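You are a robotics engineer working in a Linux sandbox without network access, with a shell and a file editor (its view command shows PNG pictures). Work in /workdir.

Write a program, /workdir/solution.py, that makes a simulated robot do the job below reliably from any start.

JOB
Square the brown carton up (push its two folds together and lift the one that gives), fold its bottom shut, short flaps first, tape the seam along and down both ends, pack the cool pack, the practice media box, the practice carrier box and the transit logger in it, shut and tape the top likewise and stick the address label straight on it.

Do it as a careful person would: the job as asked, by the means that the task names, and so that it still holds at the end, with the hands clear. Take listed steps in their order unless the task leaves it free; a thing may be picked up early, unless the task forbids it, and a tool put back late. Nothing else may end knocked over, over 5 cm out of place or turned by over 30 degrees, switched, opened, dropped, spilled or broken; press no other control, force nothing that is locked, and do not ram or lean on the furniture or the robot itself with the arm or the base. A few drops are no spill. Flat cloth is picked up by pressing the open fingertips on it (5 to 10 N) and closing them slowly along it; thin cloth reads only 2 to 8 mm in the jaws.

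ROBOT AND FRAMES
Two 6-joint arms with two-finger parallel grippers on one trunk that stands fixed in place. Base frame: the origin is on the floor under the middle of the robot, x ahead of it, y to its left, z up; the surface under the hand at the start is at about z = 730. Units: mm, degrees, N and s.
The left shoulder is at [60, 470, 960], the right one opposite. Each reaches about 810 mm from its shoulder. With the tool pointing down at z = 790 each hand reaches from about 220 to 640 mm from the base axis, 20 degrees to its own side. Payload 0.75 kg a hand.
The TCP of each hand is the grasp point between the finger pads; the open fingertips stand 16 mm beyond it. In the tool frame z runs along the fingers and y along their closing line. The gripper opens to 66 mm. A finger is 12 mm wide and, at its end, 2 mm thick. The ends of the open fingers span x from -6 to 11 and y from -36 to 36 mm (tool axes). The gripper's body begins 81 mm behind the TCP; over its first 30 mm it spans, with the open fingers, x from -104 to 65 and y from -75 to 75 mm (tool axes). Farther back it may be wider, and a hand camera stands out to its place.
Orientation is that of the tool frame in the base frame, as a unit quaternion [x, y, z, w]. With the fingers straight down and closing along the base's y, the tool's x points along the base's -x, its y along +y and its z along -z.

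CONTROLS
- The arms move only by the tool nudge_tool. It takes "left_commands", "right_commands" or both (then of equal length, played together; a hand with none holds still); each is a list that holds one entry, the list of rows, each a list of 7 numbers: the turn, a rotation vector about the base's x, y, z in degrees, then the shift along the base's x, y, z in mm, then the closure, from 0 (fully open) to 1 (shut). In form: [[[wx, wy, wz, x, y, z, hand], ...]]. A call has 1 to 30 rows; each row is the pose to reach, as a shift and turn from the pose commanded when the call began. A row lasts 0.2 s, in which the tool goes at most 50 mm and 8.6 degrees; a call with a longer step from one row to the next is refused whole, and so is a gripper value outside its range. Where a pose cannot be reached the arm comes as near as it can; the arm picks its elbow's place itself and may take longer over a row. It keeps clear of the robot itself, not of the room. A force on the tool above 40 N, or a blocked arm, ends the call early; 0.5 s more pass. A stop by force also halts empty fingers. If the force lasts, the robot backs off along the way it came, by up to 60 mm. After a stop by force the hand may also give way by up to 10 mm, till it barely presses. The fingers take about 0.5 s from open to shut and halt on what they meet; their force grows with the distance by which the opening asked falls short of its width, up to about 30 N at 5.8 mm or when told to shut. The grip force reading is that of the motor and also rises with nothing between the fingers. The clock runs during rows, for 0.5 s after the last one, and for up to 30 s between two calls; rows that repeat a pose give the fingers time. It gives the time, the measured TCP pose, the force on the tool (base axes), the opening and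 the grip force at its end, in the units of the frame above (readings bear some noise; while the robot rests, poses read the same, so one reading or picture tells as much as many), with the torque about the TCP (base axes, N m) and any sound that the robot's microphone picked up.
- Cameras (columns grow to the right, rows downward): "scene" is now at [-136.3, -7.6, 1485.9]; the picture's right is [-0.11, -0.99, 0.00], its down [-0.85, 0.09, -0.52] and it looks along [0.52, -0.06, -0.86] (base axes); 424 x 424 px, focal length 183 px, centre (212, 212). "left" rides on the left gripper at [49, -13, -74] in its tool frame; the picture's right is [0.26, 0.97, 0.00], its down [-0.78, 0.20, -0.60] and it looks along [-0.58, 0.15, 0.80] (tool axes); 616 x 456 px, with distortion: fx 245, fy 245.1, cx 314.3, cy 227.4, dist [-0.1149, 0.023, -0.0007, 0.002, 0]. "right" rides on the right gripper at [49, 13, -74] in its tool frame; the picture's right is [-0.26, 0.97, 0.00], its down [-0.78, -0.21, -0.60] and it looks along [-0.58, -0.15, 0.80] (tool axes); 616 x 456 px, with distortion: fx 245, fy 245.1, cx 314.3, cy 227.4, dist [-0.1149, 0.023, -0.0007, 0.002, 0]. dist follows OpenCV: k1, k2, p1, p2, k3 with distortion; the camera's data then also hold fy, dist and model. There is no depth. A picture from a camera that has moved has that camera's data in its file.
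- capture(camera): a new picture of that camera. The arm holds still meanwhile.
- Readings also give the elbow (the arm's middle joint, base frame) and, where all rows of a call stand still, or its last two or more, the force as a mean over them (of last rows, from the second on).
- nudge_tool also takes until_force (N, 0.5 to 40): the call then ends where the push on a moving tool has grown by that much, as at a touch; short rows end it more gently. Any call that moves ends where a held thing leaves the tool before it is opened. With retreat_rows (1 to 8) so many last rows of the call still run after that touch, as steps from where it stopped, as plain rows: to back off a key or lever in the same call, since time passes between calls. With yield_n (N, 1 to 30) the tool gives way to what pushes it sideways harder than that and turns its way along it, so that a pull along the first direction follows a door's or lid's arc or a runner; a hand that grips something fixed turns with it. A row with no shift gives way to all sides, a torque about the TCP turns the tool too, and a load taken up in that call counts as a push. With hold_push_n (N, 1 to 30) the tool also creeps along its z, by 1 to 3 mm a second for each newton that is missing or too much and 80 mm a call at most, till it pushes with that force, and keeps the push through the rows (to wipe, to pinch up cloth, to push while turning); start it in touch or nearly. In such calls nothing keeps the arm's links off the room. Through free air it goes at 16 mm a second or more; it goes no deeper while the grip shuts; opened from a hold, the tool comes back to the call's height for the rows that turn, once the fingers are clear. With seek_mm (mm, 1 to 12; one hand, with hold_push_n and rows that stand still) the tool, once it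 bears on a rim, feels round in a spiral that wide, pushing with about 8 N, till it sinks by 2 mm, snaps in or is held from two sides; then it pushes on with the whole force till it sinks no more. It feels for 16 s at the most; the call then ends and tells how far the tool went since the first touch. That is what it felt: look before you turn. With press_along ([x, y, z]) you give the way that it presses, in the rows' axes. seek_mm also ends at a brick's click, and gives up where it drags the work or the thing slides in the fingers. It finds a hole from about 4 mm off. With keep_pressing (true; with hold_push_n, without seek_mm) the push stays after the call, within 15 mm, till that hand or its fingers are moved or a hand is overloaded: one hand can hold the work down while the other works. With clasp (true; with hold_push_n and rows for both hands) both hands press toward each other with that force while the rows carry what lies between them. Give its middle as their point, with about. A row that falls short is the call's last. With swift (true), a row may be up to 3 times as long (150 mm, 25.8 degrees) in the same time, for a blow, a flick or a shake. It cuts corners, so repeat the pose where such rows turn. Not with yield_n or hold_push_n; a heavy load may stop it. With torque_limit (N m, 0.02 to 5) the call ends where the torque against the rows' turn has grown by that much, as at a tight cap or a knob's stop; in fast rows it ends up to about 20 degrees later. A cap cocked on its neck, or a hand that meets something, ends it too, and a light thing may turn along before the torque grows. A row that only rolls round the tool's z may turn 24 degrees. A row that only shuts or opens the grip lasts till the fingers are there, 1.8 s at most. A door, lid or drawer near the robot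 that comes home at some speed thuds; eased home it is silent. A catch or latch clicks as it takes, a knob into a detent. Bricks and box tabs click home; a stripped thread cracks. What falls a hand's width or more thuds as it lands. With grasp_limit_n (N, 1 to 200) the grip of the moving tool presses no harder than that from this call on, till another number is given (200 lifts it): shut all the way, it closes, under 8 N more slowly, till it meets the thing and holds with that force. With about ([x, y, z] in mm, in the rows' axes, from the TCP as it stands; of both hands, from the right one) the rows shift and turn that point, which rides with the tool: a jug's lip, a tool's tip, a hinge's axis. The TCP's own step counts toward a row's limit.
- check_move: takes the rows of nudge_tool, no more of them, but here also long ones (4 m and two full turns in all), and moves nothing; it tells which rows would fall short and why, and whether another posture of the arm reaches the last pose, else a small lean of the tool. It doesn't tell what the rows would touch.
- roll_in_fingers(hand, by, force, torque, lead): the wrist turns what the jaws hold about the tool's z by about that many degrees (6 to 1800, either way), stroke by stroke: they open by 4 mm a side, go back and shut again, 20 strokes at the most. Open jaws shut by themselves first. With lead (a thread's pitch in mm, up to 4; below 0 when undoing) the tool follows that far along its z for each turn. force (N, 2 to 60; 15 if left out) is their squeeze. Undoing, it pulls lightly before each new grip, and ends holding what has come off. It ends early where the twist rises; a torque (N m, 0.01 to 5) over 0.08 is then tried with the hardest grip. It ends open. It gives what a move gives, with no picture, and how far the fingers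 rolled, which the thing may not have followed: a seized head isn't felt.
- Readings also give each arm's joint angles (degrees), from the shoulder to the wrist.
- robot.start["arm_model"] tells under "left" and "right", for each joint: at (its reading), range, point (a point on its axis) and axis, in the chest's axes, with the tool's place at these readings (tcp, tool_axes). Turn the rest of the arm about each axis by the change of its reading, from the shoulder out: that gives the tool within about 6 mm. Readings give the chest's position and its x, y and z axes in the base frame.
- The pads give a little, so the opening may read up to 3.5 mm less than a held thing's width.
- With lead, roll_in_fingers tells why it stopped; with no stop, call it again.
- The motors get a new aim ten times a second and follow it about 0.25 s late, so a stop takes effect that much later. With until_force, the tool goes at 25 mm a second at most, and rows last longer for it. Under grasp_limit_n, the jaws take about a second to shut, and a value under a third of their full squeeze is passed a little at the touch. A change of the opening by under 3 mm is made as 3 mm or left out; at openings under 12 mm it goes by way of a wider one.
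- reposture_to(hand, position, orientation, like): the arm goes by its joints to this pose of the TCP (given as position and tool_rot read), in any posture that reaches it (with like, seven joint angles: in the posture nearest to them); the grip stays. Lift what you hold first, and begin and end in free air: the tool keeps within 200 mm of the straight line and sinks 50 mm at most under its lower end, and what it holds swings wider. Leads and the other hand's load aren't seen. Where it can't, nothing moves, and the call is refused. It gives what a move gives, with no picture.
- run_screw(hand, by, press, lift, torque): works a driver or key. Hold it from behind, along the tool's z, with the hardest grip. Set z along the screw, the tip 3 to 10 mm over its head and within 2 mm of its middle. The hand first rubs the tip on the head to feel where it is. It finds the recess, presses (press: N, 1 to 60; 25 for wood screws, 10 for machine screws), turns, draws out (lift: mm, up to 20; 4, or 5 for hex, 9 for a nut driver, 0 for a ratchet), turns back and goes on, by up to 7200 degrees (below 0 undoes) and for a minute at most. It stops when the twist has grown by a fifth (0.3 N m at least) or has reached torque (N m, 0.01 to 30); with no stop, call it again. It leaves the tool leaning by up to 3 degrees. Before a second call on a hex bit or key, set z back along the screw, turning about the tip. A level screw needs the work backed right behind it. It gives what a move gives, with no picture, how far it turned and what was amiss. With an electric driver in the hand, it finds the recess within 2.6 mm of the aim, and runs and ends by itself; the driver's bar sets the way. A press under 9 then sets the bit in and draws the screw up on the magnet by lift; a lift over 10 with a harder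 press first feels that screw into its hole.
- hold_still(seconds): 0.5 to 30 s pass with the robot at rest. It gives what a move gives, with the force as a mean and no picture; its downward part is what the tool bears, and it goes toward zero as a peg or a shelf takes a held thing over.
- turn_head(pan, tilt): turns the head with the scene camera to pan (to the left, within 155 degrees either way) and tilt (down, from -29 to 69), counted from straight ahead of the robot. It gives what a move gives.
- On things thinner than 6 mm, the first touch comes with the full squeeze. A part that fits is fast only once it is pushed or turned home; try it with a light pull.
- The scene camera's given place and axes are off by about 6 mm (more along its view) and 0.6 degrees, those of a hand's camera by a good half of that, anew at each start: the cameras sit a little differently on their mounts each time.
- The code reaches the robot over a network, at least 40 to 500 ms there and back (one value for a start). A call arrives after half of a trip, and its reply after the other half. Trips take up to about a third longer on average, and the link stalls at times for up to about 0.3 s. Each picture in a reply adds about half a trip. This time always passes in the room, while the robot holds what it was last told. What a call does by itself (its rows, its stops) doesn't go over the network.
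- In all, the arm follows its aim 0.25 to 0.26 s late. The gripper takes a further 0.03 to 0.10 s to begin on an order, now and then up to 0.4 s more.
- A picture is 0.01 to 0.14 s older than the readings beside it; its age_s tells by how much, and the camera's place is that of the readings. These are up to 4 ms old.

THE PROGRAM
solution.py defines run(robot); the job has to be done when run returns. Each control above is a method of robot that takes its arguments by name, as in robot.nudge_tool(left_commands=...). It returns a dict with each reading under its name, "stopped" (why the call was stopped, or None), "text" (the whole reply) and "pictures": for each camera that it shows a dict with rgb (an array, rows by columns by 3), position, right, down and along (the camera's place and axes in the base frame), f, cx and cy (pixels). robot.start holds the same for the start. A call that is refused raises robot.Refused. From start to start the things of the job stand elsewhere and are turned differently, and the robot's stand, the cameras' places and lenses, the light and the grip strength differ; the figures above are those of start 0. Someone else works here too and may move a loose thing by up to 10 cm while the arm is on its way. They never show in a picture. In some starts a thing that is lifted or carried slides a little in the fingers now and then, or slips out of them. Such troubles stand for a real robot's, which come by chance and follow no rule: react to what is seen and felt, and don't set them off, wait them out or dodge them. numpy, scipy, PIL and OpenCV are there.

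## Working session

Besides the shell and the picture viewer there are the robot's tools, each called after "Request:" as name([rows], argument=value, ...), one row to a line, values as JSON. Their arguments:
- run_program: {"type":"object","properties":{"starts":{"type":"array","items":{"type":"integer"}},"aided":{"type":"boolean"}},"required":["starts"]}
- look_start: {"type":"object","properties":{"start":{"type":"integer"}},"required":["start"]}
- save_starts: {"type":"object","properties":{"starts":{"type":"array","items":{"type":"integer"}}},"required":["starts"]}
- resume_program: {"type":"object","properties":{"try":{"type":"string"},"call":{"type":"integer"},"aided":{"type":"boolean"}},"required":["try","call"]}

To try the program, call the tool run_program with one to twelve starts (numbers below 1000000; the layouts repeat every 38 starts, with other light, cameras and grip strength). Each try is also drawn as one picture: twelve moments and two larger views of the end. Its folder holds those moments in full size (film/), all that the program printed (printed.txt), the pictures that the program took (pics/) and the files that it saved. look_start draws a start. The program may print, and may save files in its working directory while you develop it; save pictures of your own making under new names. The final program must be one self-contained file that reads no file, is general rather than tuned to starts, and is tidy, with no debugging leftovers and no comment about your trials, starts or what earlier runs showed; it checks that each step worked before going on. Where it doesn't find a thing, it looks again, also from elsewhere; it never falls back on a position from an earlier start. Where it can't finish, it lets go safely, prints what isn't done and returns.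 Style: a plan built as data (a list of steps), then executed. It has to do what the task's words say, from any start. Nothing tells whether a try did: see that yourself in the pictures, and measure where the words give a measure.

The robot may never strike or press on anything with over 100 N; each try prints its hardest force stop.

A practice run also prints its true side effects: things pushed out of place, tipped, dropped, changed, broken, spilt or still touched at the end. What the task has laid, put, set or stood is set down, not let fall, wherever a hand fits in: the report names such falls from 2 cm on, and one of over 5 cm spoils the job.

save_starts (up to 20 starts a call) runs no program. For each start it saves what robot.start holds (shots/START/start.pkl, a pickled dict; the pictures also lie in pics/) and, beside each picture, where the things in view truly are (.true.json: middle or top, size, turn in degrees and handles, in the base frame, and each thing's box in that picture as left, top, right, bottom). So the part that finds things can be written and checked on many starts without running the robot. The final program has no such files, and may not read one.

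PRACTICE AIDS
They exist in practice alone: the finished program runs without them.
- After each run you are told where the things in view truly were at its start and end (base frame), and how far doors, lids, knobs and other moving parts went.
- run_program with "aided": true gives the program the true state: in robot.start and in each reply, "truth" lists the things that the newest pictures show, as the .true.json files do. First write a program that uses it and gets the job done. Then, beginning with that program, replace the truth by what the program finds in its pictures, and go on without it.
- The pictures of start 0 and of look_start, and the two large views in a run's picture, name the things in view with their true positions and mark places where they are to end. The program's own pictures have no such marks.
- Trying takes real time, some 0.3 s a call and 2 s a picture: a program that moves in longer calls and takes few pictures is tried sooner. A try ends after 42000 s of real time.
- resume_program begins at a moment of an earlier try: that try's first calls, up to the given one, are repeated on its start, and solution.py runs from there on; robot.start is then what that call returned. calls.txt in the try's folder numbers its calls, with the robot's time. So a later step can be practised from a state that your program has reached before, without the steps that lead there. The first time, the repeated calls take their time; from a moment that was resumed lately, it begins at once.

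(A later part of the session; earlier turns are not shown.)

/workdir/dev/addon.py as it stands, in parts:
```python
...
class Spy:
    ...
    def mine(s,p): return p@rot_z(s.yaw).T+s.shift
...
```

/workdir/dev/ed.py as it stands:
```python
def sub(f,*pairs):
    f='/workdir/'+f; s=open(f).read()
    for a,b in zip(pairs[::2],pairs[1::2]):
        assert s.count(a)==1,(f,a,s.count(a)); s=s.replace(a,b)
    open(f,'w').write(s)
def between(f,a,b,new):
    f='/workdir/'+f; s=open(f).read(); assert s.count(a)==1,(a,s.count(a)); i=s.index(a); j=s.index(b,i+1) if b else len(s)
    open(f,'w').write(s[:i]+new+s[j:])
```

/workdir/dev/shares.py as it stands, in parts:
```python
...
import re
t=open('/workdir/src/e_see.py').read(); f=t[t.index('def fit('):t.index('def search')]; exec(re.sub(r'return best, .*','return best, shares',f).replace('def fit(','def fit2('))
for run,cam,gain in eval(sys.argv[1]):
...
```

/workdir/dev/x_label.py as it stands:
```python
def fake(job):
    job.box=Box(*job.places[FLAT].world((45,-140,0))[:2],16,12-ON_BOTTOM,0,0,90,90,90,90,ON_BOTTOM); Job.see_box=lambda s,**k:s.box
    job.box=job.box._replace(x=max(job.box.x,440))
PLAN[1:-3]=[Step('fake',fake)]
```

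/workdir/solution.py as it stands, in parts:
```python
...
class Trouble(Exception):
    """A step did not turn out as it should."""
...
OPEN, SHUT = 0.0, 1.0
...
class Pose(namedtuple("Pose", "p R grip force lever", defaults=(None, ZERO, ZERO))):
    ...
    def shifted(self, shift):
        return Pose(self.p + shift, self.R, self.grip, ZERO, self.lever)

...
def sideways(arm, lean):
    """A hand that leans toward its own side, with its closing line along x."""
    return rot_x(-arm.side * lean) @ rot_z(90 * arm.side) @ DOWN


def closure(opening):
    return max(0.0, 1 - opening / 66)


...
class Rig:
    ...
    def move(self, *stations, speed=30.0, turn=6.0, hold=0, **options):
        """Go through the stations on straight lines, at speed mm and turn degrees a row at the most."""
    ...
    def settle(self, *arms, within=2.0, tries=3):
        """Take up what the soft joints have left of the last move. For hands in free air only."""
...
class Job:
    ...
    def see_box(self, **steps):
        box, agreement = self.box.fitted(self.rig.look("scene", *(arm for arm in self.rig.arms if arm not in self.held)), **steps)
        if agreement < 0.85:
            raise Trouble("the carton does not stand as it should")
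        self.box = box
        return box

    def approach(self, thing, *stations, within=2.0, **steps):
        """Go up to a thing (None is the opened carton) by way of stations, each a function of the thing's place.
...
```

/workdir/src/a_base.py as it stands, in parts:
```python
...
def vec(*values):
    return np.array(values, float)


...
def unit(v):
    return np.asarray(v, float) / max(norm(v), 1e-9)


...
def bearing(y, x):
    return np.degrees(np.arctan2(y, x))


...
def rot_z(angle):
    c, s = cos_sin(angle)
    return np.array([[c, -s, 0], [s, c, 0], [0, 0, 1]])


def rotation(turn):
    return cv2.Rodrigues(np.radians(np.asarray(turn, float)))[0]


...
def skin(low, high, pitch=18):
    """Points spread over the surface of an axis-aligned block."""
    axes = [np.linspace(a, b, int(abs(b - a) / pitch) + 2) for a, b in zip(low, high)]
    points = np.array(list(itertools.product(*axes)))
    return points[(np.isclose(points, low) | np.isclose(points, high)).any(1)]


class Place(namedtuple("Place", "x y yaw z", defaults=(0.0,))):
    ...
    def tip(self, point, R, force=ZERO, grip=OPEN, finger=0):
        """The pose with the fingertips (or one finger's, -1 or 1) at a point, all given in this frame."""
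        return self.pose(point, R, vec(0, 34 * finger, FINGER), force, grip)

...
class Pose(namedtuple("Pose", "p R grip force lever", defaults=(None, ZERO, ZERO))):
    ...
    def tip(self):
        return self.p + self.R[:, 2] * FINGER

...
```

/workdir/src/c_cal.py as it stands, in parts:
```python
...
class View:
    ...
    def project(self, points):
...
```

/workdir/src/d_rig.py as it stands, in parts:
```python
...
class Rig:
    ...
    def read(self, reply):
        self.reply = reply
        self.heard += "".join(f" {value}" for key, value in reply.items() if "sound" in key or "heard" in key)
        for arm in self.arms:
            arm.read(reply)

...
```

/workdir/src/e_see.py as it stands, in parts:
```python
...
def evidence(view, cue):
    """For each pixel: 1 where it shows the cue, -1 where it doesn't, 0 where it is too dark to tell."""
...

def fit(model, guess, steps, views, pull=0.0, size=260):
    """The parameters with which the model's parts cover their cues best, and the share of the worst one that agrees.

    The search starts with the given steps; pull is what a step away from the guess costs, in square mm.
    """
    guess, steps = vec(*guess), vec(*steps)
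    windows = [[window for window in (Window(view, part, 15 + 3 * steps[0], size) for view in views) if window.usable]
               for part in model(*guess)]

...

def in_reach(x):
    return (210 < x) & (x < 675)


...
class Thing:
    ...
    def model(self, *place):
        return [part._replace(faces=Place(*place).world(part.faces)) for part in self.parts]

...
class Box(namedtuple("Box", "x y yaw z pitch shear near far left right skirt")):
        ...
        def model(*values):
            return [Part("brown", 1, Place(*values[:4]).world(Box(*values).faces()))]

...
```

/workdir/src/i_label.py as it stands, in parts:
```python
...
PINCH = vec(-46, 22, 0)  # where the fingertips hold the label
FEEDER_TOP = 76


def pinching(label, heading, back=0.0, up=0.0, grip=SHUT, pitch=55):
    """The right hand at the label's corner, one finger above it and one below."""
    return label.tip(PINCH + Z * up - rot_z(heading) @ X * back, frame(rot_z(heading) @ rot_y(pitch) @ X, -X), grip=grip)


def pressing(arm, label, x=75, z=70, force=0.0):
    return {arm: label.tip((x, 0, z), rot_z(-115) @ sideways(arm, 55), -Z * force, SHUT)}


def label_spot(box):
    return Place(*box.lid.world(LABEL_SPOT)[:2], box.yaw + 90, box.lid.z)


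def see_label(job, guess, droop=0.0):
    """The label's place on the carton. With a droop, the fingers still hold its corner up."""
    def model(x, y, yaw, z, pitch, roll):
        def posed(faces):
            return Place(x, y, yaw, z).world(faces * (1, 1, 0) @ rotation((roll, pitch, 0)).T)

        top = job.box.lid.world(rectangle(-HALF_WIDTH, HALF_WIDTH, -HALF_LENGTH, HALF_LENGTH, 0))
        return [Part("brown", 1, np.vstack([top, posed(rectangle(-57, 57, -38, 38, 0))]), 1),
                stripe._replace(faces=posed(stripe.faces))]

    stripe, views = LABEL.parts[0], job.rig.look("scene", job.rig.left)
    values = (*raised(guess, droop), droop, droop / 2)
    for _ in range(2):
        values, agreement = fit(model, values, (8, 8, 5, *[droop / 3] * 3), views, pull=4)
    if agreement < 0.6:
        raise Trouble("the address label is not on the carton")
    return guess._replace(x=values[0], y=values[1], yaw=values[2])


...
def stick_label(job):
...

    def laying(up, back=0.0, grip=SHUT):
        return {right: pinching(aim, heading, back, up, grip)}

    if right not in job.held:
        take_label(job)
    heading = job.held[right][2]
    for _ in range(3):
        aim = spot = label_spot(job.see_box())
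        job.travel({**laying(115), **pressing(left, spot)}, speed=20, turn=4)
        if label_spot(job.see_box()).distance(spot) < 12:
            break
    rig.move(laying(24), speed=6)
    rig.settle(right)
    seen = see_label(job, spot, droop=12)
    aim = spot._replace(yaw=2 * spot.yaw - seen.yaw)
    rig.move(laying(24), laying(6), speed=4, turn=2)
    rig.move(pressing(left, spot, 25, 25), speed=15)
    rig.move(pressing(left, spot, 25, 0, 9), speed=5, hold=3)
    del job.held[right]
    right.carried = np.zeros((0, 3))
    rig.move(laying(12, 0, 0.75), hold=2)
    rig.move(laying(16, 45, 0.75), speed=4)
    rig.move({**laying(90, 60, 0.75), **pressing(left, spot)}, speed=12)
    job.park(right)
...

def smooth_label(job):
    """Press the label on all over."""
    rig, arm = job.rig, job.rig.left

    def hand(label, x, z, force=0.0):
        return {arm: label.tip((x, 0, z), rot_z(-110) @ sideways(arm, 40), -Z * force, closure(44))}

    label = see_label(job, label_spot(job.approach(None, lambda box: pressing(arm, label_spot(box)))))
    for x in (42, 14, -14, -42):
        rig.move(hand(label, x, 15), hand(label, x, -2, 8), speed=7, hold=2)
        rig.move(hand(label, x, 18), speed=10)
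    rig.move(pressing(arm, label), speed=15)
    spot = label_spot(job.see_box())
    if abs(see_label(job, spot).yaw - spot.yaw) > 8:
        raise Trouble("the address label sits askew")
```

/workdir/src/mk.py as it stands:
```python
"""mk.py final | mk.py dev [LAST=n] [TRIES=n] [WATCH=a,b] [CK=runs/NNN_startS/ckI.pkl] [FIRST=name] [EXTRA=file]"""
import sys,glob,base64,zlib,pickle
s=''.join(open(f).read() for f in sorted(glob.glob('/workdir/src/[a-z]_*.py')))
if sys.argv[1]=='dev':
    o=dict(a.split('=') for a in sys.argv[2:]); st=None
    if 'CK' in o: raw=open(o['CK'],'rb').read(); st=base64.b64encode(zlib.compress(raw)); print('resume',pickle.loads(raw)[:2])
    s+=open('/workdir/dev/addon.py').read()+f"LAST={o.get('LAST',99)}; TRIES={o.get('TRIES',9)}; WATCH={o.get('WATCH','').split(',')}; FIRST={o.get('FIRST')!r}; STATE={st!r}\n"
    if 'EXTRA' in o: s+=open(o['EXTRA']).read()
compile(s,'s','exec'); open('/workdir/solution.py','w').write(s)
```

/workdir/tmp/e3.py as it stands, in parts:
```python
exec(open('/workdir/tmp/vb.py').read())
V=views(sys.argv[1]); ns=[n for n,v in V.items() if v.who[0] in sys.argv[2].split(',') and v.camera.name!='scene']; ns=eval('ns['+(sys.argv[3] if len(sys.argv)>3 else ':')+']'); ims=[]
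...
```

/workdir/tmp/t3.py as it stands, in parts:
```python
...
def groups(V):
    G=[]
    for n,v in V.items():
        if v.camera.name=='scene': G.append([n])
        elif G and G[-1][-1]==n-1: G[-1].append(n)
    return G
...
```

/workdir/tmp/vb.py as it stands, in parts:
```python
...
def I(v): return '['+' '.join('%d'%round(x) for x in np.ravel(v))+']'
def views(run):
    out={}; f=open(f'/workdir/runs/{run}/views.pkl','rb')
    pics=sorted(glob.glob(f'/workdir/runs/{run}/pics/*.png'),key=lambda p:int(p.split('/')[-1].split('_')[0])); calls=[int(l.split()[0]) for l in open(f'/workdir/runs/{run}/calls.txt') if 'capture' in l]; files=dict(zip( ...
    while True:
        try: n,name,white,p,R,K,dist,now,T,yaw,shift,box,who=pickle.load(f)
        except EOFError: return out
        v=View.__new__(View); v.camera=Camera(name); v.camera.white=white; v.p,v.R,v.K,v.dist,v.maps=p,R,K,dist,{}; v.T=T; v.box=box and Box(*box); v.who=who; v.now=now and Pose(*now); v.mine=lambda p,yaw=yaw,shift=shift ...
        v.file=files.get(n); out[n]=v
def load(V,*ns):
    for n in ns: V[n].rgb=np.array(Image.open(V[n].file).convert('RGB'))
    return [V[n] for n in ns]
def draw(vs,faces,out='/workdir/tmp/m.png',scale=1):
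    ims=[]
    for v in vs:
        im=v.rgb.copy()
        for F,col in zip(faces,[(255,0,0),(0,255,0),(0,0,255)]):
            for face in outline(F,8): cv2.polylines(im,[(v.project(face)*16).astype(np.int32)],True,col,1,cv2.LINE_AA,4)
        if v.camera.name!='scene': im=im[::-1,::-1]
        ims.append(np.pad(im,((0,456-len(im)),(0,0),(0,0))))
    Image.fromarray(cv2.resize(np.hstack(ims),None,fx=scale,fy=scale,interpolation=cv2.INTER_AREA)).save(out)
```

Request:
run_program(starts=[0,3,4], aided=true)

```text
start 0: the program ran to its end; ended at 85 s after 53 calls; force stops 0; side effects: course label is still touched; picture: runs/093_start0/film.png
truly, at the start (base frame, mm): cool pack middle [496.0, 266.0, 742.0], turned -81.0 degrees; brown carton inside top [454.0, 56.0, 808.0], turned -122.0 degrees; practice media box middle [362.0, 320.0, 749.0], turned 135.0 degrees; practice carrier box middle [357.0, 445.0, 743.0], turned -161.0 degrees; transit logger middle [515.0, 377.0, 739.0], turned 26.0 degrees; address label middle [343.0, -519.0, 806.0], turned -62.0 degrees; brown carton left bottom flap middle [439.0, 107.0, 738.0], turned to 0.0 degrees (shut 90.0, open 0.0); brown carton back bottom flap middle [337.0, -47.0, 741.0], turned to 0.0 degrees (shut 90.0, open 0.0); brown carton front bottom flap middle [417.0, 79.0, 732.0], turned to 0.0 degrees (shut 90.0, open 0.0); brown carton back wall middle [412.0, -95.0, 741.0], turned to 178.0 degrees (shut 90.0, open 0.0); brown carton left wall middle [511.0, 61.0, 738.0], turned to 2.0 degrees (shut 90.0, open 0.0); brown carton back top flap middle [487.0, -142.0, 741.0], turned to 0.0 degrees (shut 90.0, open 0.0); brown carton left top flap middle [583.0, 16.0, 738.0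], turned to 0.0 degrees (shut 90.0, open 0.0); brown carton front top flap middle [567.0, -16.0, 732.0], turned to 0.0 degrees (shut 90.0, open 0.0)
truly, at the end (base frame, mm): cool pack middle [496.0, 266.0, 742.0], turned -81.0 degrees; brown carton inside top [455.0, 56.0, 808.0], turned -123.0 degrees; practice media box middle [362.0, 320.0, 749.0], turned 135.0 degrees; practice carrier box middle [357.0, 445.0, 743.0], turned -161.0 degrees; transit logger middle [515.0, 377.0, 739.0], turned 26.0 degrees; address label middle [349.0, -433.0, 947.0], turned -49.0 degrees; label feeder middle [366.0, -507.0, 767.0], turned -62.0 degrees; blue tape gun middle [487.0, -341.0, 759.0], turned 5.0 degrees; brown carton left bottom flap middle [440.0, 108.0, 738.0], turned to 0.0 degrees (shut 90.0, open 0.0); brown carton front bottom flap middle [418.0, 80.0, 732.0], turned to -0.0 degrees (shut 90.0, open 0.0); brown carton left wall middle [511.0, 62.0, 738.0], turned to 2.0 degrees (shut 90.0, open 0.0); brown carton back top flap middle [486.0, -142.0, 741.0], turned to 0.4 degrees (shut 90.0, open 0.0)
truly, parts that move: brown carton left bottom flap turns from 90 (shut) to 0 (open) degrees: 0 at the start, 0 to 0 on the way, 0 at the end; brown carton back bottom flap turns from 90 (shut) to 0 (open) degrees: 0 at the start, 0 to 0 on the way, 0 at the end; brown carton front bottom flap turns from 90 (shut) to 0 (open) degrees: 0 at the start, 0 to 0 on the way, -0 at the end; brown carton back wall turns from 90 (shut) to 0 (open) degrees: 178 at the start, 178 to 178 on the way, 178 at the end; brown carton left wall turns from 90 (shut) to 0 (open) degrees: 2 at the start, 2 to 2 on the way, 2 at the end; brown carton back top flap turns from 90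 (shut) to 0 (open) degrees: 0 at the start, 0 to 0.4 on the way, 0.4 at the end; brown carton left top flap turns from 90 (shut) to 0 (open) degrees: 0 at the start, 0 to 0 on the way, 0 at the end; brown carton front top flap turns from 90 (shut) to 0 (open) degrees: 0 at the start, 0 to 0 on the way, 0 at the end
stick the address label on: the address label is not on the carton
GAVE UP at 2

start 3: the program ran to its end; ended at 92 s after 53 calls; force stops 0; side effects: course label is still touched; picture: runs/093_start3/film.png
truly, at the start (base frame, mm): brown carton middle [420.0, -15.0, 732.0], turned -90.0 degrees; cool pack middle [367.0, 174.0, 742.0], turned 162.0 degrees; brown carton inside top [375.0, -15.0, 808.0], turned -90.0 degrees; practice media box middle [363.0, 392.0, 749.0], turned -106.0 degrees; practice carrier box middle [549.0, 256.0, 743.0], turned -108.0 degrees; transit logger middle [432.0, 276.0, 739.0], turned 107.0 degrees; address label middle [375.0, -535.0, 806.0], turned -90.0 degrees; brown carton back bottom flap middle [331.0, -165.0, 741.0], turned to 0.0 degrees (shut 90.0, open 0.0); brown carton back wall middle [420.0, -165.0, 741.0], turned to 178.0 degrees (shut 90.0, open 0.0); brown carton front bottom flap middle [331.0, -15.0, 732.0], turned to 0.0 degrees (shut 90.0, open 0.0); brown carton left bottom flap middle [335.0, 20.0, 738.0], turned to 0.0 degrees (shut 90.0, open 0.0); brown carton left wall middle [420.0, 20.0, 738.0], turned to 2.0 degrees (shut 90.0, open 0.0); brown carton back top flap middle [509.0, -165.0, 741.0], turned to 0.0 degrees (shut 90.0, open 0.0); brown carton front top flap middle [509.0, -15.0, 732.0], turned to 0.0 degrees (shut 90.0, open 0.0); brown carton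 left top flap middle [505.0, 20.0, 738.0], turned to 0.0 degrees (shut 90.0, open 0.0); blue tape gun middle [444.0, -391.0, 759.0], turned 10.0 degrees
truly, at the end (base frame, mm): cool pack middle [367.0, 174.0, 742.0], turned 162.0 degrees; brown carton inside top [384.0, -11.0, 809.0], turned -95.0 degrees; practice media box middle [363.0, 392.0, 749.0], turned -106.0 degrees; practice carrier box middle [549.0, 256.0, 743.0], turned -108.0 degrees; transit logger middle [432.0, 276.0, 739.0], turned 107.0 degrees; address label middle [361.0, -440.0, 931.0], turned -74.0 degrees; label feeder middle [401.0, -535.0, 767.0], turned -90.0 degrees; blue tape gun middle [444.0, -391.0, 759.0], turned 10.0 degrees; brown carton back wall middle [415.0, -164.0, 741.0], turned to 178.0 degrees (shut 90.0, open 0.0); brown carton back bottom flap middle [326.0, -156.0, 741.0], turned to 0.0 degrees (shut 90.0, open 0.0); brown carton back top flap middle [503.0, -172.0, 741.0], turned to 0.0 degrees (shut 90.0, open 0.0); brown carton left bottom flap middle [347.0, 28.0, 738.0], turned to 0.0 degrees (shut 90.0, open 0.0); brown carton left wall middle [431.0, 20.0, 738.0], turned to 2.0 degrees (shut 90.0, open 0.0)
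truly, parts that move: brown carton back bottom flap turns from 90 (shut) to 0 (open) degrees: 0 at the start, 0 to 0 on the way, 0 at the end; brown carton back wall turns from 90 (shut) to 0 (open) degrees: 178 at the start, 178 to 178 on the way, 178 at the end; brown carton front bottom flap turns from 90 (shut) to 0 (open) degrees: 0 at the start, 0 to 0 on the way, -0 at the end; brown carton left bottom flap turns from 90 (shut) to 0 (open) degrees: 0 at the start, 0 to 0 on the way, 0 at the end; brown carton left wall turns from 90 (shut) to 0 (open) degrees: 2 at the start, 2 to 2 on the way, 2 at the end; brown carton back top flap turns from 90 (shut) to 0 (open) degrees: 0 at the start, 0 to 0 on the way, 0 at the end; brown carton front top flap turns from 90 (shut) to 0 (open) degrees: 0 at the start, 0 to 0 on the way, -0 at the end; brown carton left top flap turns from 90 (shut) to 0 (open) degrees: 0 at the start, 0 to 0 on the way, 0 at the end
stick the address label on: the address label is not on the carton
GAVE UP at 2

start 4: the program ran to its end; ended at 86 s after 52 calls; force stops 0; side effects: course label is still touched; picture: runs/093_start4/film.png
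truly, at the start (base frame, mm): brown carton middle [361.0, -67.0, 732.0], turned -65.0 degrees; cool pack middle [531.0, 209.0, 742.0], turned 166.0 degrees; brown carton inside top [320.0, -85.0, 808.0], turned -65.0 degrees; practice media box middle [310.0, 238.0, 749.0], turned -97.0 degrees; practice carrier box middle [313.0, 119.0, 743.0], turned -5.0 degrees; transit logger middle [442.0, 319.0, 739.0], turned 2.0 degrees; address label middle [398.0, -625.0, 806.0], turned -56.0 degrees; brown carton back wall middle [423.0, -203.0, 741.0], turned to 178.0 degrees (shut 90.0, open 0.0); brown carton back bottom flap middle [343.0, -240.0, 741.0], turned to 0.0 degrees (shut 90.0, open 0.0); brown carton back top flap middle [504.0, -166.0, 741.0], turned to 0.0 degrees (shut 90.0, open 0.0); brown carton front bottom flap middle [280.0, -104.0, 732.0], turned to 0.0 degrees (shut 90.0, open 0.0); brown carton left wall middle [346.0, -35.0, 738.0], turned to 2.0 degrees (shut 90.0, open 0.0); brown carton left top flap middle [423.0, 1.0, 738.0], turned to 0.0 degrees (shut 90.0, open 0.0); brown carton left bottom flap middle [269.0, -70.0, 738.0], turned to 0.0 degrees (shut 90.0, open 0.0); brown carton front top flap middle [442.0, -30.0, 732.0], turned to 0.0 degrees (shut 90.0, open 0.0); blue tape gun middle [455.0, -434.0, 759.0], turned 0.0 degrees
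truly, at the end (base frame, mm): cool pack middle [531.0, 209.0, 742.0], turned 166.0 degrees; brown carton inside top [320.0, -85.0, 808.0], turned -65.0 degrees; practice media box middle [310.0, 238.0, 749.0], turned -97.0 degrees; practice carrier box middle [313.0, 119.0, 743.0], turned -5.0 degrees; transit logger middle [442.0, 319.0, 739.0], turned 2.0 degrees; address label middle [368.0, -444.0, 945.0], turned -80.0 degrees; blue tape gun middle [455.0, -434.0, 759.0], turned 0.0 degrees; label feeder middle [420.0, -610.0, 767.0], turned -56.0 degrees; brown carton back bottom flap middle [342.0, -240.0, 741.0], turned to 0.0 degrees (shut 90.0, open 0.0); brown carton back wall middle [423.0, -203.0, 741.0], turned to 178.0 degrees (shut 90.0, open 0.0); brown carton back top flap middle [504.0, -166.0, 741.0], turned to 0.0 degrees (shut 90.0, open 0.0)
truly, parts that move: brown carton back wall turns from 90 (shut) to 0 (open) degrees: 178 at the start, 178 to 178 on the way, 178 at the end; brown carton back bottom flap turns from 90 (shut) to 0 (open) degrees: 0 at the start, 0 to 0 on the way, 0 at the end; brown carton back top flap turns from 90 (shut) to 0 (open) degrees: 0 at the start, 0 to 0 on the way, 0 at the end; brown carton front bottom flap turns from 90 (shut) to 0 (open) degrees: 0 at the start, 0 to 0 on the way, 0 at the end; brown carton left wall turns from 90 (shut) to 0 (open) degrees: 2 at the start, 2 to 2 on the way, 2 at the end; brown carton left top flap turns from 90 (shut) to 0 (open) degrees: 0 at the start, 0 to 0 on the way, 0 at the end; brown carton left bottom flap turns from 90 (shut) to 0 (open) degrees: 0 at the start, 0 to 0 on the way, 0 at the end; brown carton front top flap turns from 90 (shut) to 0 (open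) degrees: 0 at the start, 0 to 0 on the way, 0 at the end
stick the address label on: the address label is not on the carton
GAVE UP at 2
```

```bash
cd /workdir && for s in 0 3 4; do echo; grep -E "stick_label|true|take_label:6" runs/093_start$s/log.txt | sed 's/ T\[.*s-88//' | cut -c1-170; done; cat > tmp/e4.py <<'EOF'
exec(open('/workdir/tmp/vb.py').read())
import re
t=open('/workdir/src/e_see.py').read(); f=t[t.index('def fit('):t.index('def in_reach')]; exec(re.sub(r'return best, .*','print(I(best),I(vec(*shares)*100)); FACES[:]=[p.faces for p in model(*best)]; return best, 1',f)); FACES=[]
import types
rows=[]
for run in sys.argv[2:]:
    V=views(run); k=int(sys.argv[1]); ns=[n for n,v in V.items() if v.who[0]=='see_label'][2*k:2*k+2]; vs=load(V,*ns)
    job=types.SimpleNamespace(box=vs[0].box,rig=types.SimpleNamespace(look=lambda *a:vs,left=0)); g=label_spot(job.box); print(run,I(g),vs[1].T.get('address label')); see_label(job,g,12*(k==0))
    draw(vs[1:],FACES); rows.append(np.array(Image.open('/workdir/tmp/m.png'))[:,60:560])
Image.fromarray(np.hstack(rows)).save('/workdir/tmp/m.png')
EOF
python3 tmp/e4.py 0 093_start0 093_start3 093_start4
```

```text
42 67 t stick_label:1676 l[-25 74 74]e[0 -1 2]g0 r[-46 -45 116]e[1 1 -1]g0  
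43 71 m stick_label:1679 l[-25 74 74]e[0 -1 2]g0 r[-45 -45 28]e[2 1 2]g0   held[403 -126 254 27 91]
47 73 s stick_label:1680 l[-25 74 74]e[0 -1 2]g0 r[-46 -45 28]e[1 1 2]g0  
   true [-2 35 14] 144.9 91.0

42 72 t stick_label:1676 l[-25 73 75]e[0 -2 4]g0 r[-46 -45 117]e[1 1 1]g0  
43 76 m stick_label:1679 l[-25 73 75]e[0 -2 4]g0 r[-42 -46 33]e[5 0 8]g0   held[419 -175 264 27 95]
47 80 s stick_label:1680 l[-25 73 75]e[0 -2 4]g0 r[-43 -45 32]e[4 1 6]g0F[3 -2 22]b[1 18 11 19 -14 -4]  
   true [-3 22 16] -195.6 98.0

43 69 t stick_label:1676 l[-25 75 72]e[0 0 0]g0 r[-42 -46 120]e[5 0 3]g0  
44 73 m stick_label:1679 l[-25 75 72]e[0 0 0]g0 r[-47 -48 26]e[0 -2 0]g0   held[409 -210 -73 27 126]
46 74 s stick_label:1680 l[-25 75 72]e[0 0 0]g0 r[-47 -46 25]e[0 0 -1]g0  
   true [-7 33 16] -179.3 128.0
093_start0 [436 -114 106 12] {'name': 'address label', 'centre': [398.0, -129.0, 756.0], 'size': [76.0, 114.0, 0.0], 'yaw': 160.0, 'tilt': 91, 'foot_top_z': [713.0, 800.0]}
[330 -194 124 32 27 46] [79 97 30]
[329 -194 108 29 37 42] [78 98 30]
093_start3 [441 -166 106 12] {'name': 'address label', 'centre': [420.0, -172.0, 758.0], 'size': [76.0, 114.0, 0.0], 'yaw': -179.0, 'tilt': 98, 'foot_top_z': [712.0, 804.0]}
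[403 -206 146 1 9 -26] [92 59 60]
[403 -205 146 1 9 -26] [92 63 60]
093_start4 [438 -194 106 12] {'name': 'address label', 'centre': [404.0, -200.0, 758.0], 'size': [76.0, 114.0, 0.0], 'yaw': -162.0, 'tilt': 128, 'foot_top_z': [714.0, 802.0]}
[414 -122 71 -28 -32 54] [97 22 0]
[414 -122 71 -28 -32 54] [97 23 0]
```

View /workdir/tmp/m.png

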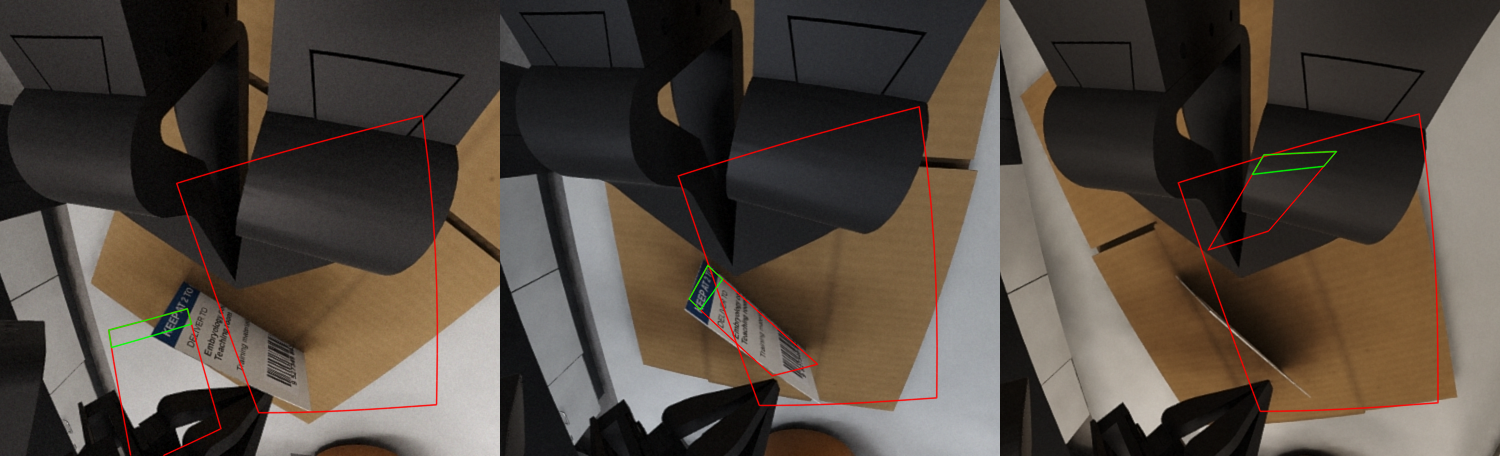

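```bash
cd /workdir && grep -h "take_label" runs/093_start3/log.txt | tail -2 | cut -c1-120; cat > tmp/e5.py <<'EOF'
exec(open('/workdir/tmp/vb.py').read())
for run in sys.argv[1:]:
    V=views(run); print(run); groups=[]
    for n,v in V.items():
        if v.who[0] in('see','take_label','see_label'):
            if v.camera.name=='scene': groups.append([])
            groups[-1].append(n)
    now=None
    for g in groups:
        vs=load(V,*g); t=vs[-1].T.get('address label')
        for v in vs:
            if v.camera.name=='right': now=v.now
        if not t or t['tilt']<20 or not any(v.camera.name=='right' for v in vs): continue
        c=vs[0].mine(t['centre']); best=[]
        for az in range(0,360,6):
            T=rotation(rot_z(az)@Y*t['tilt'])
            for spin in range(0,360,4):
                R=T@rot_z(spin); h=114*abs(R[2,0])+76*abs(R[2,1])
                if abs(h-np.diff(t['foot_top_z'])[0])>2.5 or R[:,0]@(c-now.tip)<20: continue
                s=0
                for v in vs:
                    for cue,P,w in (('blue',skin((44,-34,0),(54,34,0),9),1),('light',skin((-53,-34,0),(36,34,0),12),.5),('brown',skin((-53,-34,0),(53,34,0),12),-.3)):
                        s+=w*cv2.remap(evidence(v,cue),v.project(P@R.T+c)[None].astype(np.float32),None,1).mean()*abs(unit(c-v.p)@R[:,2])
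                best.append((s,az,spin,R))
        s,az,spin,R=max(best,key=lambda e:e[0]); M=now.R.T@R
        print(g[0],'%.1f'%s,'tilt',t['tilt'],'yawT',t['yaw']+90,'yawL %d yawW %d'%(bearing(R[1,0],R[0,0]),bearing(-R[0,1],R[1,1])),'lz,wz',I(R[2,:2]*100),'tip in label',I((now.tip-c)@R),'l,n in tool',I(M[:,0]*100),I(M[:,2]*100),'pitch %d'%np.degrees(np.arcsin(-now.R[2,2])))
EOF
python3 tmp/e5.py 092_start14 092_start3 092_start8 093_start0 093_start3 093_start4; python3 - <<'EOF'
exec(open('/workdir/tmp/vb.py').read())
ims=[]
for run,who in (('092_start8','see'),('093_start0','take_label'),('093_start3','take_label'),('093_start4','take_label')):
    V=views(run); n=[n for n,v in V.items() if v.who[0]==who and v.camera.name=='right'][-1]; a,b=load(V,n-1,n); c=a.project(b.now.tip[None])[0]
    ims.append(np.vstack([cv2.resize(b.rgb[::-1,::-1],(400,296)),cv2.resize(cv2.getRectSubPix(a.rgb,(100,74),tuple(c)),(400,296))]))
Image.fromarray(np.hstack(ims)).save('/workdir/tmp/m.png')
EOF
```

```text
35 56 m take_label:1656 l[40 526 238]e[0 0 0] r[-234 -306 71]e[-2 -3 3]g0  T[421 -93 -1 6] p-0 r-0 s-88 
37 60 m take_label:1657 l[40 526 238]e[0 0 0] r[-233 -303 192]e[-1 0 1]g0  T[421 -93 -1 6] p0 r-0 s-88 
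092_start14
46 0.2 tilt 31 yawT 37.0 yawL 82 yawW 78 lz,wz [-50 12] tip in label [-25 46 1] l,n in tool [65 -76 2] [69 57 -44] pitch 29
49 0.3 tilt 52 yawT 37.0 yawL 102 yawW 84 lz,wz [-74 27] tip in label [-22 44 -5] l,n in tool [29 -96 1] [88 26 -39] pitch 29
53 0.6 tilt 52 yawT 108.0 yawL 136 yawW 110 lz,wz [-49 62] tip in label [-36 28 -14] l,n in tool [73 -65 23] [57 76 31] pitch 29
57 0.7 tilt 49 yawT 112.0 yawL 135 yawW 113 lz,wz [-63 42] tip in label [-34 27 -16] l,n in tool [72 -68 10] [59 69 41] pitch 9
61 1.1 tilt 30 yawT 125.0 yawL 134 yawW 129 lz,wz [-48 15] tip in label [-27 28 -17] l,n in tool [53 -85 -5] [81 48 32] pitch -9
65 0.7 tilt 45 yawT 118.0 yawL 135 yawW 119 lz,wz [-33 62] tip in label [-35 27 -15] l,n in tool [57 -74 36] [72 66 20] pitch 33
092_start3
42 0.4 tilt 33 yawT 0.0 yawL 43 yawW 52 lz,wz [-27 -47] tip in label [-22 36 32] l,n in tool [68 -53 -51] [-19 55 -82] pitch 24
45 0.4 tilt 51 yawT 1.0 yawL 46 yawW 72 lz,wz [-58 -52] tip in label [-27 27 34] l,n in tool [55 -78 -30] [-18 25 -95] pitch 25
49 1.8 tilt 50 yawT 109.0 yawL 131 yawW 107 lz,wz [-51 57] tip in label [-37 26 -17] l,n in tool [77 -62 -12] [63 76 12] pitch 24
53 1.8 tilt 49 yawT 109.0 yawL 127 yawW 104 lz,wz [-54 52] tip in label [-35 24 -20] l,n in tool [78 -59 -22] [63 72 30] pitch 9
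57 2.2 tilt 27 yawT 123.0 yawL 131 yawW 124 lz,wz [-33 32] tip in label [-27 28 -22] l,n in tool [51 -81 -27] [86 51 9] pitch 7
61 2.1 tilt 41 yawT 126.0 yawL 138 yawW 124 lz,wz [-33 57] tip in label [-36 27 -19] l,n in tool [63 -77 5] [77 63 -10] pitch 40
092_start8
45 0.3 tilt 36 yawT -18.0 yawL 17 yawW 23 lz,wz [14 57] tip in label [-27 43 -3] l,n in tool [78 -37 -50] [26 92 -28] pitch 49
48 0.4 tilt 54 yawT -17.0 yawL 36 yawW 62 lz,wz [-40 -70] tip in label [-28 13 39] l,n in tool [49 -85 -19] [-51 -11 -85] pitch 49
093_start0
39 -0.1 tilt 54 yawT 35.0 yawL -46 yawW -55 lz,wz [-80 11] tip in label [-25 -41 8] l,n in tool [-30 -3 95] [-2 -100 -3] pitch 54
093_start3
39 -0.0 tilt 54 yawT 7.0 yawL 12 yawW 38 lz,wz [40 70] tip in label [-29 39 13] l,n in tool [-91 -4 -41] [6 -100 -3] pitch 55
093_start4
40 -0.2 tilt 55 yawT 38.0 yawL 79 yawW 53 lz,wz [-38 72] tip in label [-33 28 -20] l,n in tool [-65 76 -4] [-74 -64 -20] pitch 53
```

View /workdir/tmp/m.png

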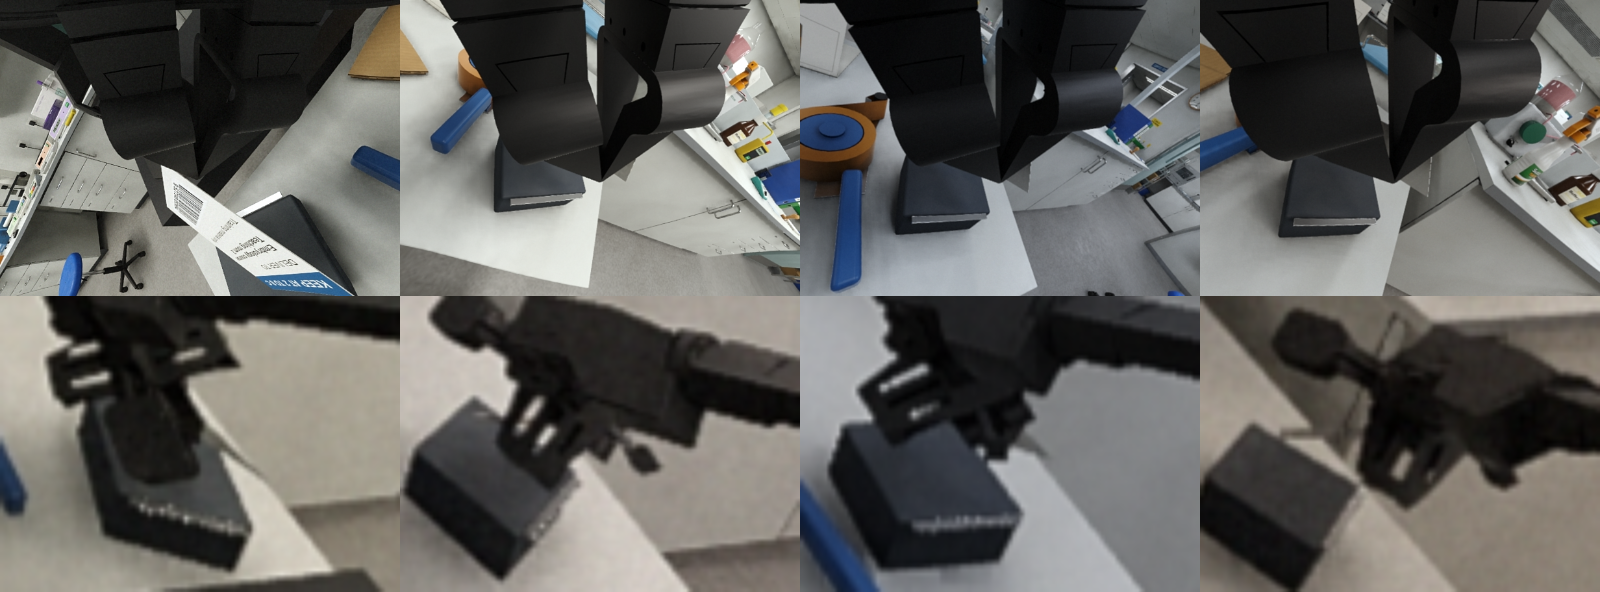

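```bash
cd /workdir
python3 - <<'EOF'
exec(open('/workdir/dev/ed.py').read())
sub('src/i_label.py','FEEDER_TOP = 76\n','''HANG = vec(36, -48, 74)  # where they are, from there, when the drooping label's lowest corner touches down
FEEDER_TOP = 76
''','x=75, z=70','x=110, z=70',
'''    def laying(up, back=0.0, grip=SHUT):
        return {right: pinching(aim, heading, back, up, grip)}
''','''    def laying(up, back=0.0, grip=SHUT):
        return {right: pinching(aim, heading, back, up, grip)}

    def hanging(share, up=6.0):
        return {right: pinching(aim, heading, up=up).shifted(aim.R @ (HANG * (share ** 2, share ** 2, share)))}
''','{**laying(115), **','{**hanging(1, 45), **',
'''    rig.move(laying(24), speed=6)
    rig.settle(right)
''','''    rig.move(hanging(1, 22), speed=8)
    rig.settle(right)
    rig.move(*map(hanging, np.linspace(1, 0.25, 7)), speed=4)
''','rig.move(laying(24), laying(6), speed=4, turn=2)','rig.move(hanging(0.25), hanging(0), speed=4, turn=2)')
between('src/i_label.py','def smooth_label',None,'''def smooth_label(job):
    """Press the label on all over."""
    rig, (left, right) = job.rig, job.rig.arms

    def hand(label, x, z, force=0.0):
        return {right: label.tip((x, 0, z), rot_z(-90) @ sideways(right, 20), -Z * force, closure(44))}

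    box = job.approach(None, lambda box: {**pressing(left, label_spot(box)), **hand(label_spot(box), -90, 50)})
    label = see_label(job, label_spot(box))
    for x in (42, 14, -14, -42):
        rig.move(hand(label, x, 15), speed=20)
        rig.move(hand(label, x, -2, 8), speed=7, hold=2)
        rig.move(hand(label, x, 18), speed=10)
    rig.move(hand(label, -90, 50), speed=15)
    spot = label_spot(job.see_box())
    if abs(see_label(job, spot).yaw - spot.yaw) > 8:
        raise Trouble("the address label sits askew")
''')
EOF
LAB=1 python3 dev/dry.py "[0,3,8]";python3 src/mk.py dev TRIES=1 EXTRA=dev/x_label.py WATCH=stick_label; sed -i 's/    rig.move(\*map(hanging, np.linspace(1, 0.25, 7)), speed=4)/    for k in np.linspace(1,.25,7): rig.move(hanging(k),speed=4)/' solution.py
```

```text
0 85; 3 86; 8 87; 
take_label:59 r address 0:0 3:3 8:3 n3
```

Request:
run_program(starts=[0,3], aided=true)

```text
start 0: the program ran to its end; ended at 99 s after 66 calls; force stops 1, the hardest at 40 N; side effects: course label is still touched; picture: runs/094_start0/film.png
truly, at the start (base frame, mm): cool pack middle [496.0, 266.0, 742.0], turned -81.0 degrees; brown carton inside top [454.0, 56.0, 808.0], turned -122.0 degrees; practice media box middle [362.0, 320.0, 749.0], turned 135.0 degrees; practice carrier box middle [357.0, 445.0, 743.0], turned -161.0 degrees; transit logger middle [515.0, 377.0, 739.0], turned 26.0 degrees; address label middle [343.0, -519.0, 806.0], turned -62.0 degrees; brown carton left bottom flap middle [439.0, 107.0, 738.0], turned to 0.0 degrees (shut 90.0, open 0.0); brown carton back bottom flap middle [337.0, -47.0, 741.0], turned to 0.0 degrees (shut 90.0, open 0.0); brown carton front bottom flap middle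 [417.0, 79.0, 732.0], turned to 0.0 degrees (shut 90.0, open 0.0); brown carton back wall middle [412.0, -95.0, 741.0], turned to 178.0 degrees (shut 90.0, open 0.0); brown carton left wall middle [511.0, 61.0, 738.0], turned to 2.0 degrees (shut 90.0, open 0.0); brown carton back top flap middle [487.0, -142.0, 741.0], turned to 0.0 degrees (shut 90.0, open 0.0); brown carton left top flap middle [583.0, 16.0, 738.0], turned to 0.0 degrees (shut 90.0, open 0.0); brown carton front top flap middle [567.0, -16.0, 732.0], turned to 0.0 degrees (shut 90.0, open 0.0)
truly, at the end (base frame, mm): cool pack middle [496.0, 266.0, 742.0], turned -81.0 degrees; brown carton inside top [455.0, 56.0, 808.0], turned -122.0 degrees; practice media box middle [362.0, 320.0, 749.0], turned 135.0 degrees; practice carrier box middle [357.0, 445.0, 743.0], turned -161.0 degrees; transit logger middle [515.0, 377.0, 739.0], turned 26.0 degrees; address label middle [352.0, -435.0, 948.0], turned -41.0 degrees; label feeder middle [366.0, -507.0, 767.0], turned -62.0 degrees; blue tape gun middle [487.0, -341.0, 759.0], turned 5.0 degrees; brown carton left bottom flap middle [440.0, 107.0, 738.0], turned to 0.2 degrees (shut 90.0, open 0.0); brown carton front bottom flap middle [418.0, 80.0, 732.0], turned to 0.0 degrees (shut 90.0, open 0.0); brown carton left wall middle [511.0, 62.0, 738.0], turned to 2.0 degrees (shut 90.0, open 0.0); brown carton back top flap middle [487.0, -142.0, 741.0], turned to 0.0 degrees (shut 90.0, open 0.0)
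truly, parts that move: brown carton left bottom flap turns from 90 (shut) to 0 (open) degrees: 0 at the start, 0 to 0.2 on the way, 0.2 at the end; brown carton back bottom flap turns from 90 (shut) to 0 (open) degrees: 0 at the start, 0 to 0 on the way, 0 at the end; brown carton front bottom flap turns from 90 (shut) to 0 (open) degrees: 0 at the start, 0 to 0 on the way, 0 at the end; brown carton back wall turns from 90 (shut) to 0 (open) degrees: 178 at the start, 178 to 178 on the way, 178 at the end; brown carton left wall turns from 90 (shut) to 0 (open) degrees: 2 at the start, 2 to 2 on the way, 2 at the end; brown carton back top flap turns from 90 (shut) to 0 (open) degrees: 0 at the start, 0 to 0 on the way, 0 at the end; brown carton left top flap turns from 90 (shut) to 0 (open) degrees: 0 at the start, 0 to 0 on the way, 0 at the end; brown carton front top flap turns from 90 (shut) to 0 (open) degrees: 0 at the start, 0 to 0 on the way, 0 at the end
stick the address label on: stopped in row 9 (left hand): the force on the tool passed its limit at 40 N
GAVE UP at 2

start 3: the program ran to its end; ended at 121 s after 76 calls; force stops 0; side effects: course label is still touched; picture: runs/094_start3/film.png
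truly, at the start (base frame, mm): brown carton middle [420.0, -15.0, 732.0], turned -90.0 degrees; cool pack middle [367.0, 174.0, 742.0], turned 162.0 degrees; brown carton inside top [375.0, -15.0, 808.0], turned -90.0 degrees; practice media box middle [363.0, 392.0, 749.0], turned -106.0 degrees; practice carrier box middle [549.0, 256.0, 743.0], turned -108.0 degrees; transit logger middle [432.0, 276.0, 739.0], turned 107.0 degrees; address label middle [375.0, -535.0, 806.0], turned -90.0 degrees; brown carton back bottom flap middle [331.0, -165.0, 741.0], turned to 0.0 degrees (shut 90.0, open 0.0); brown carton back wall middle [420.0, -165.0, 741.0], turned to 178.0 degrees (shut 90.0, open 0.0); brown carton front bottom flap middle [331.0, -15.0, 732.0], turned to 0.0 degrees (shut 90.0, open 0.0); brown carton left bottom flap middle [335.0, 20.0, 738.0], turned to 0.0 degrees (shut 90.0, open 0.0); brown carton left wall middle [420.0, 20.0, 738.0], turned to 2.0 degrees (shut 90.0, open 0.0); brown carton back top flap middle [509.0, -165.0, 741.0], turned to 0.0 degrees (shut 90.0, open 0.0); brown carton front top flap middle [509.0, -15.0, 732.0], turned to 0.0 degrees (shut 90.0, open 0.0); brown carton left top flap middle [505.0, 20.0, 738.0], turned to 0.0 degrees (shut 90.0, open 0.0); blue tape gun middle [444.0, -391.0, 759.0], turned 10.0 degrees
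truly, at the end (base frame, mm): cool pack middle [367.0, 174.0, 742.0], turned 162.0 degrees; brown carton inside top [369.0, -1.0, 808.0], turned -89.0 degrees; practice media box middle [363.0, 392.0, 749.0], turned -106.0 degrees; practice carrier box middle [549.0, 256.0, 743.0], turned -108.0 degrees; transit logger middle [432.0, 276.0, 739.0], turned 107.0 degrees; address label middle [326.0, -463.0, 927.0], turned -83.0 degrees; label feeder middle [401.0, -535.0, 767.0], turned -90.0 degrees; blue tape gun middle [444.0, -391.0, 759.0], turned 10.0 degrees; brown carton right bottom flap middle [332.0, -187.0, 734.0], turned to 0.0 degrees (shut 90.0, open 0.0); brown carton right wall middle [417.0, -186.0, 734.0], turned to 2.0 degrees (shut 90.0, open 0.0); brown carton back bottom flap middle [327.0, -152.0, 741.0], turned to 0.0 degrees (shut 90.0, open 0.0); brown carton back wall middle [416.0, -150.0, 741.0], turned to 178.0 degrees (shut 90.0, open 0.0); brown carton right top flap middle [502.0, -184.0, 734.0], turned to 0.0 degrees (shut 90.0, open 0.0); brown carton left bottom flap middle [328.0, 33.0, 738.0], turned to 0.0 degrees (shut 90.0, open 0.0); brown carton left wall middle [413.0, 35.0, 738.0], turned to 2.0 degrees (shut 90.0, open 0.0); brown carton back top flap middle [505.0, -149.0, 741.0], turned to 0.0 degrees (shut 90.0, open 0.0)
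truly, parts that move: brown carton back bottom flap turns from 90 (shut) to 0 (open) degrees: 0 at the start, 0 to 0 on the way, 0 at the end; brown carton back wall turns from 90 (shut) to 0 (open) degrees: 178 at the start, 178 to 178 on the way, 178 at the end; brown carton front bottom flap turns from 90 (shut) to 0 (open) degrees: 0 at the start, 0 to 0 on the way, 0 at the end; brown carton left bottom flap turns from 90 (shut) to 0 (open) degrees: 0 at the start, 0 to 0 on the way, 0 at the end; brown carton left wall turns from 90 (shut) to 0 (open) degrees: 2 at the start, 2 to 2 on the way, 2 at the end; brown carton back top flap turns from 90 (shut) to 0 (open) degrees: 0 at the start, 0 to 0 on the way, 0 at the end; brown carton front top flap turns from 90 (shut) to 0 (open) degrees: 0 at the start, 0 to 0 on the way, 0 at the end; brown carton left top flap turns from 90 (shut) to 0 (open) degrees: 0 at the start, 0 to 0 on the way, 0 at the end
stick the address label on: the address label is not on the carton
GAVE UP at 2
```

```bash
cd /workdir && for s in 0 3; do echo; grep -E "stick_label|smooth|true|  label" runs/094_start$s/log.txt | sed 's/ T\[.*s-88//; s/stick_label://; s/ l\[-[0-9]* 1[01][0-9] [^ ]* *[^ ]* [^ ]*//' | cut -c1-170; done
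```

```text
39 67 t 1680 r[2 -12 121]e[1 -2 0]g0  
40 68 m 1683 r[2 -10 98]e[1 0 0]g0   held[455 -71 118 86 53]
41 68 s 1684 r[2 -10 98]e[1 0 0]g0  
42 70 m 1685 r[2 -10 82]e[1 0 0]g0   held[455 -71 118 70 53]
44 72 m 1685 r[-9 -18 72]e[1 0 -1]g0   held[446 -81 118 61 51]
46 73 m 1685 r[-20 -26 63]e[0 0 0]g0   held[439 -89 119 54 49]
48 75 m 1685 r[-28 -31 54]e[0 1 0]g0   held[433 -96 120 46 50]
50 76 m 1685 r[-34 -37 47]e[1 0 2]g0   held[430 -101 119 40 48]
52 78 m 1685 r[-40 -41 35]e[0 0 0]g0   held[430 -106 115 31 30]
54 79 m 1685 r[-44 -44 26]e[0 0 -1]g0   held[429 -109 113 23 20]
  label [2 13 0] 16.5
   true [7 5 11] 7.0 20.0
58 84 m 1688 r[-57 -38 10]e[2 0 2]g0   held[432 -109 94 13 4]
60 86 m 1689 l[-26 24 29]e[-1 -1 2]g0 r[-57 -38 10]e[2 0 2]g0   held[432 -109 94 13 4]

38 72 t 1680 r[2 -7 122]e[1 3 1]g0  
39 74 m 1683 r[1 -8 98]e[0 2 0]g0   held[460 -125 114 83 54]
41 75 s 1684 r[1 -11 97]e[0 -1 -1]g0  
42 76 m 1685 r[2 -12 82]e[1 -2 0]g0   held[464 -129 114 67 54]
44 78 m 1685 r[-9 -21 74]e[1 -2 1]g0   held[456 -139 114 60 52]
46 80 m 1685 r[-19 -28 64]e[1 -2 1]g0   held[449 -147 115 52 50]
48 82 m 1685 r[-27 -34 57]e[1 -2 3]g0   held[443 -154 115 46 52]
50 84 m 1685 r[-35 -39 44]e[0 -2 -1]g0   held[441 -160 113 36 39]
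52 85 m 1685 r[-40 -43 34]e[0 -2 -1]g0   held[440 -164 112 28 27]
54 87 m 1685 r[-43 -47 26]e[1 -4 0]g0   held[440 -169 111 22 18]
  label [-5 10 0] 17.5
   true [-3 2 10] 5.4 18.0
58 92 m 1688 r[-58 -39 11]e[1 -1 3]g0   held[439 -168 92 12 0]
60 94 m 1689 l[-18 12 99]e[7 -13 72]g0 r[-58 -38 11]e[2 -1 3]g0   held[439 -168 92 12 0]
62 98 m 1690 l[-16 6 114]e[9 -19 112]g0 r[-58 -38 11]e[2 -1 3]g0   held[439 -168 92 12 0]
64 99 m 1693 l[-16 6 114]e[9 -19 113]g0 r[-62 -39 12]e[-2 -2 -1]g16  
66 103 m 1694 l[-16 6 114]e[9 -19 113]g0 r[-103 -32 18]e[1 -4 1]g16  
68 106 m 1695 r[-119 -28 91]e[-1 -4 -1]g16  
70 109 t 1696 r[-194 -271 240]e[-1 2 1]  
   true [-253 198 189] -98.6 90.0
```

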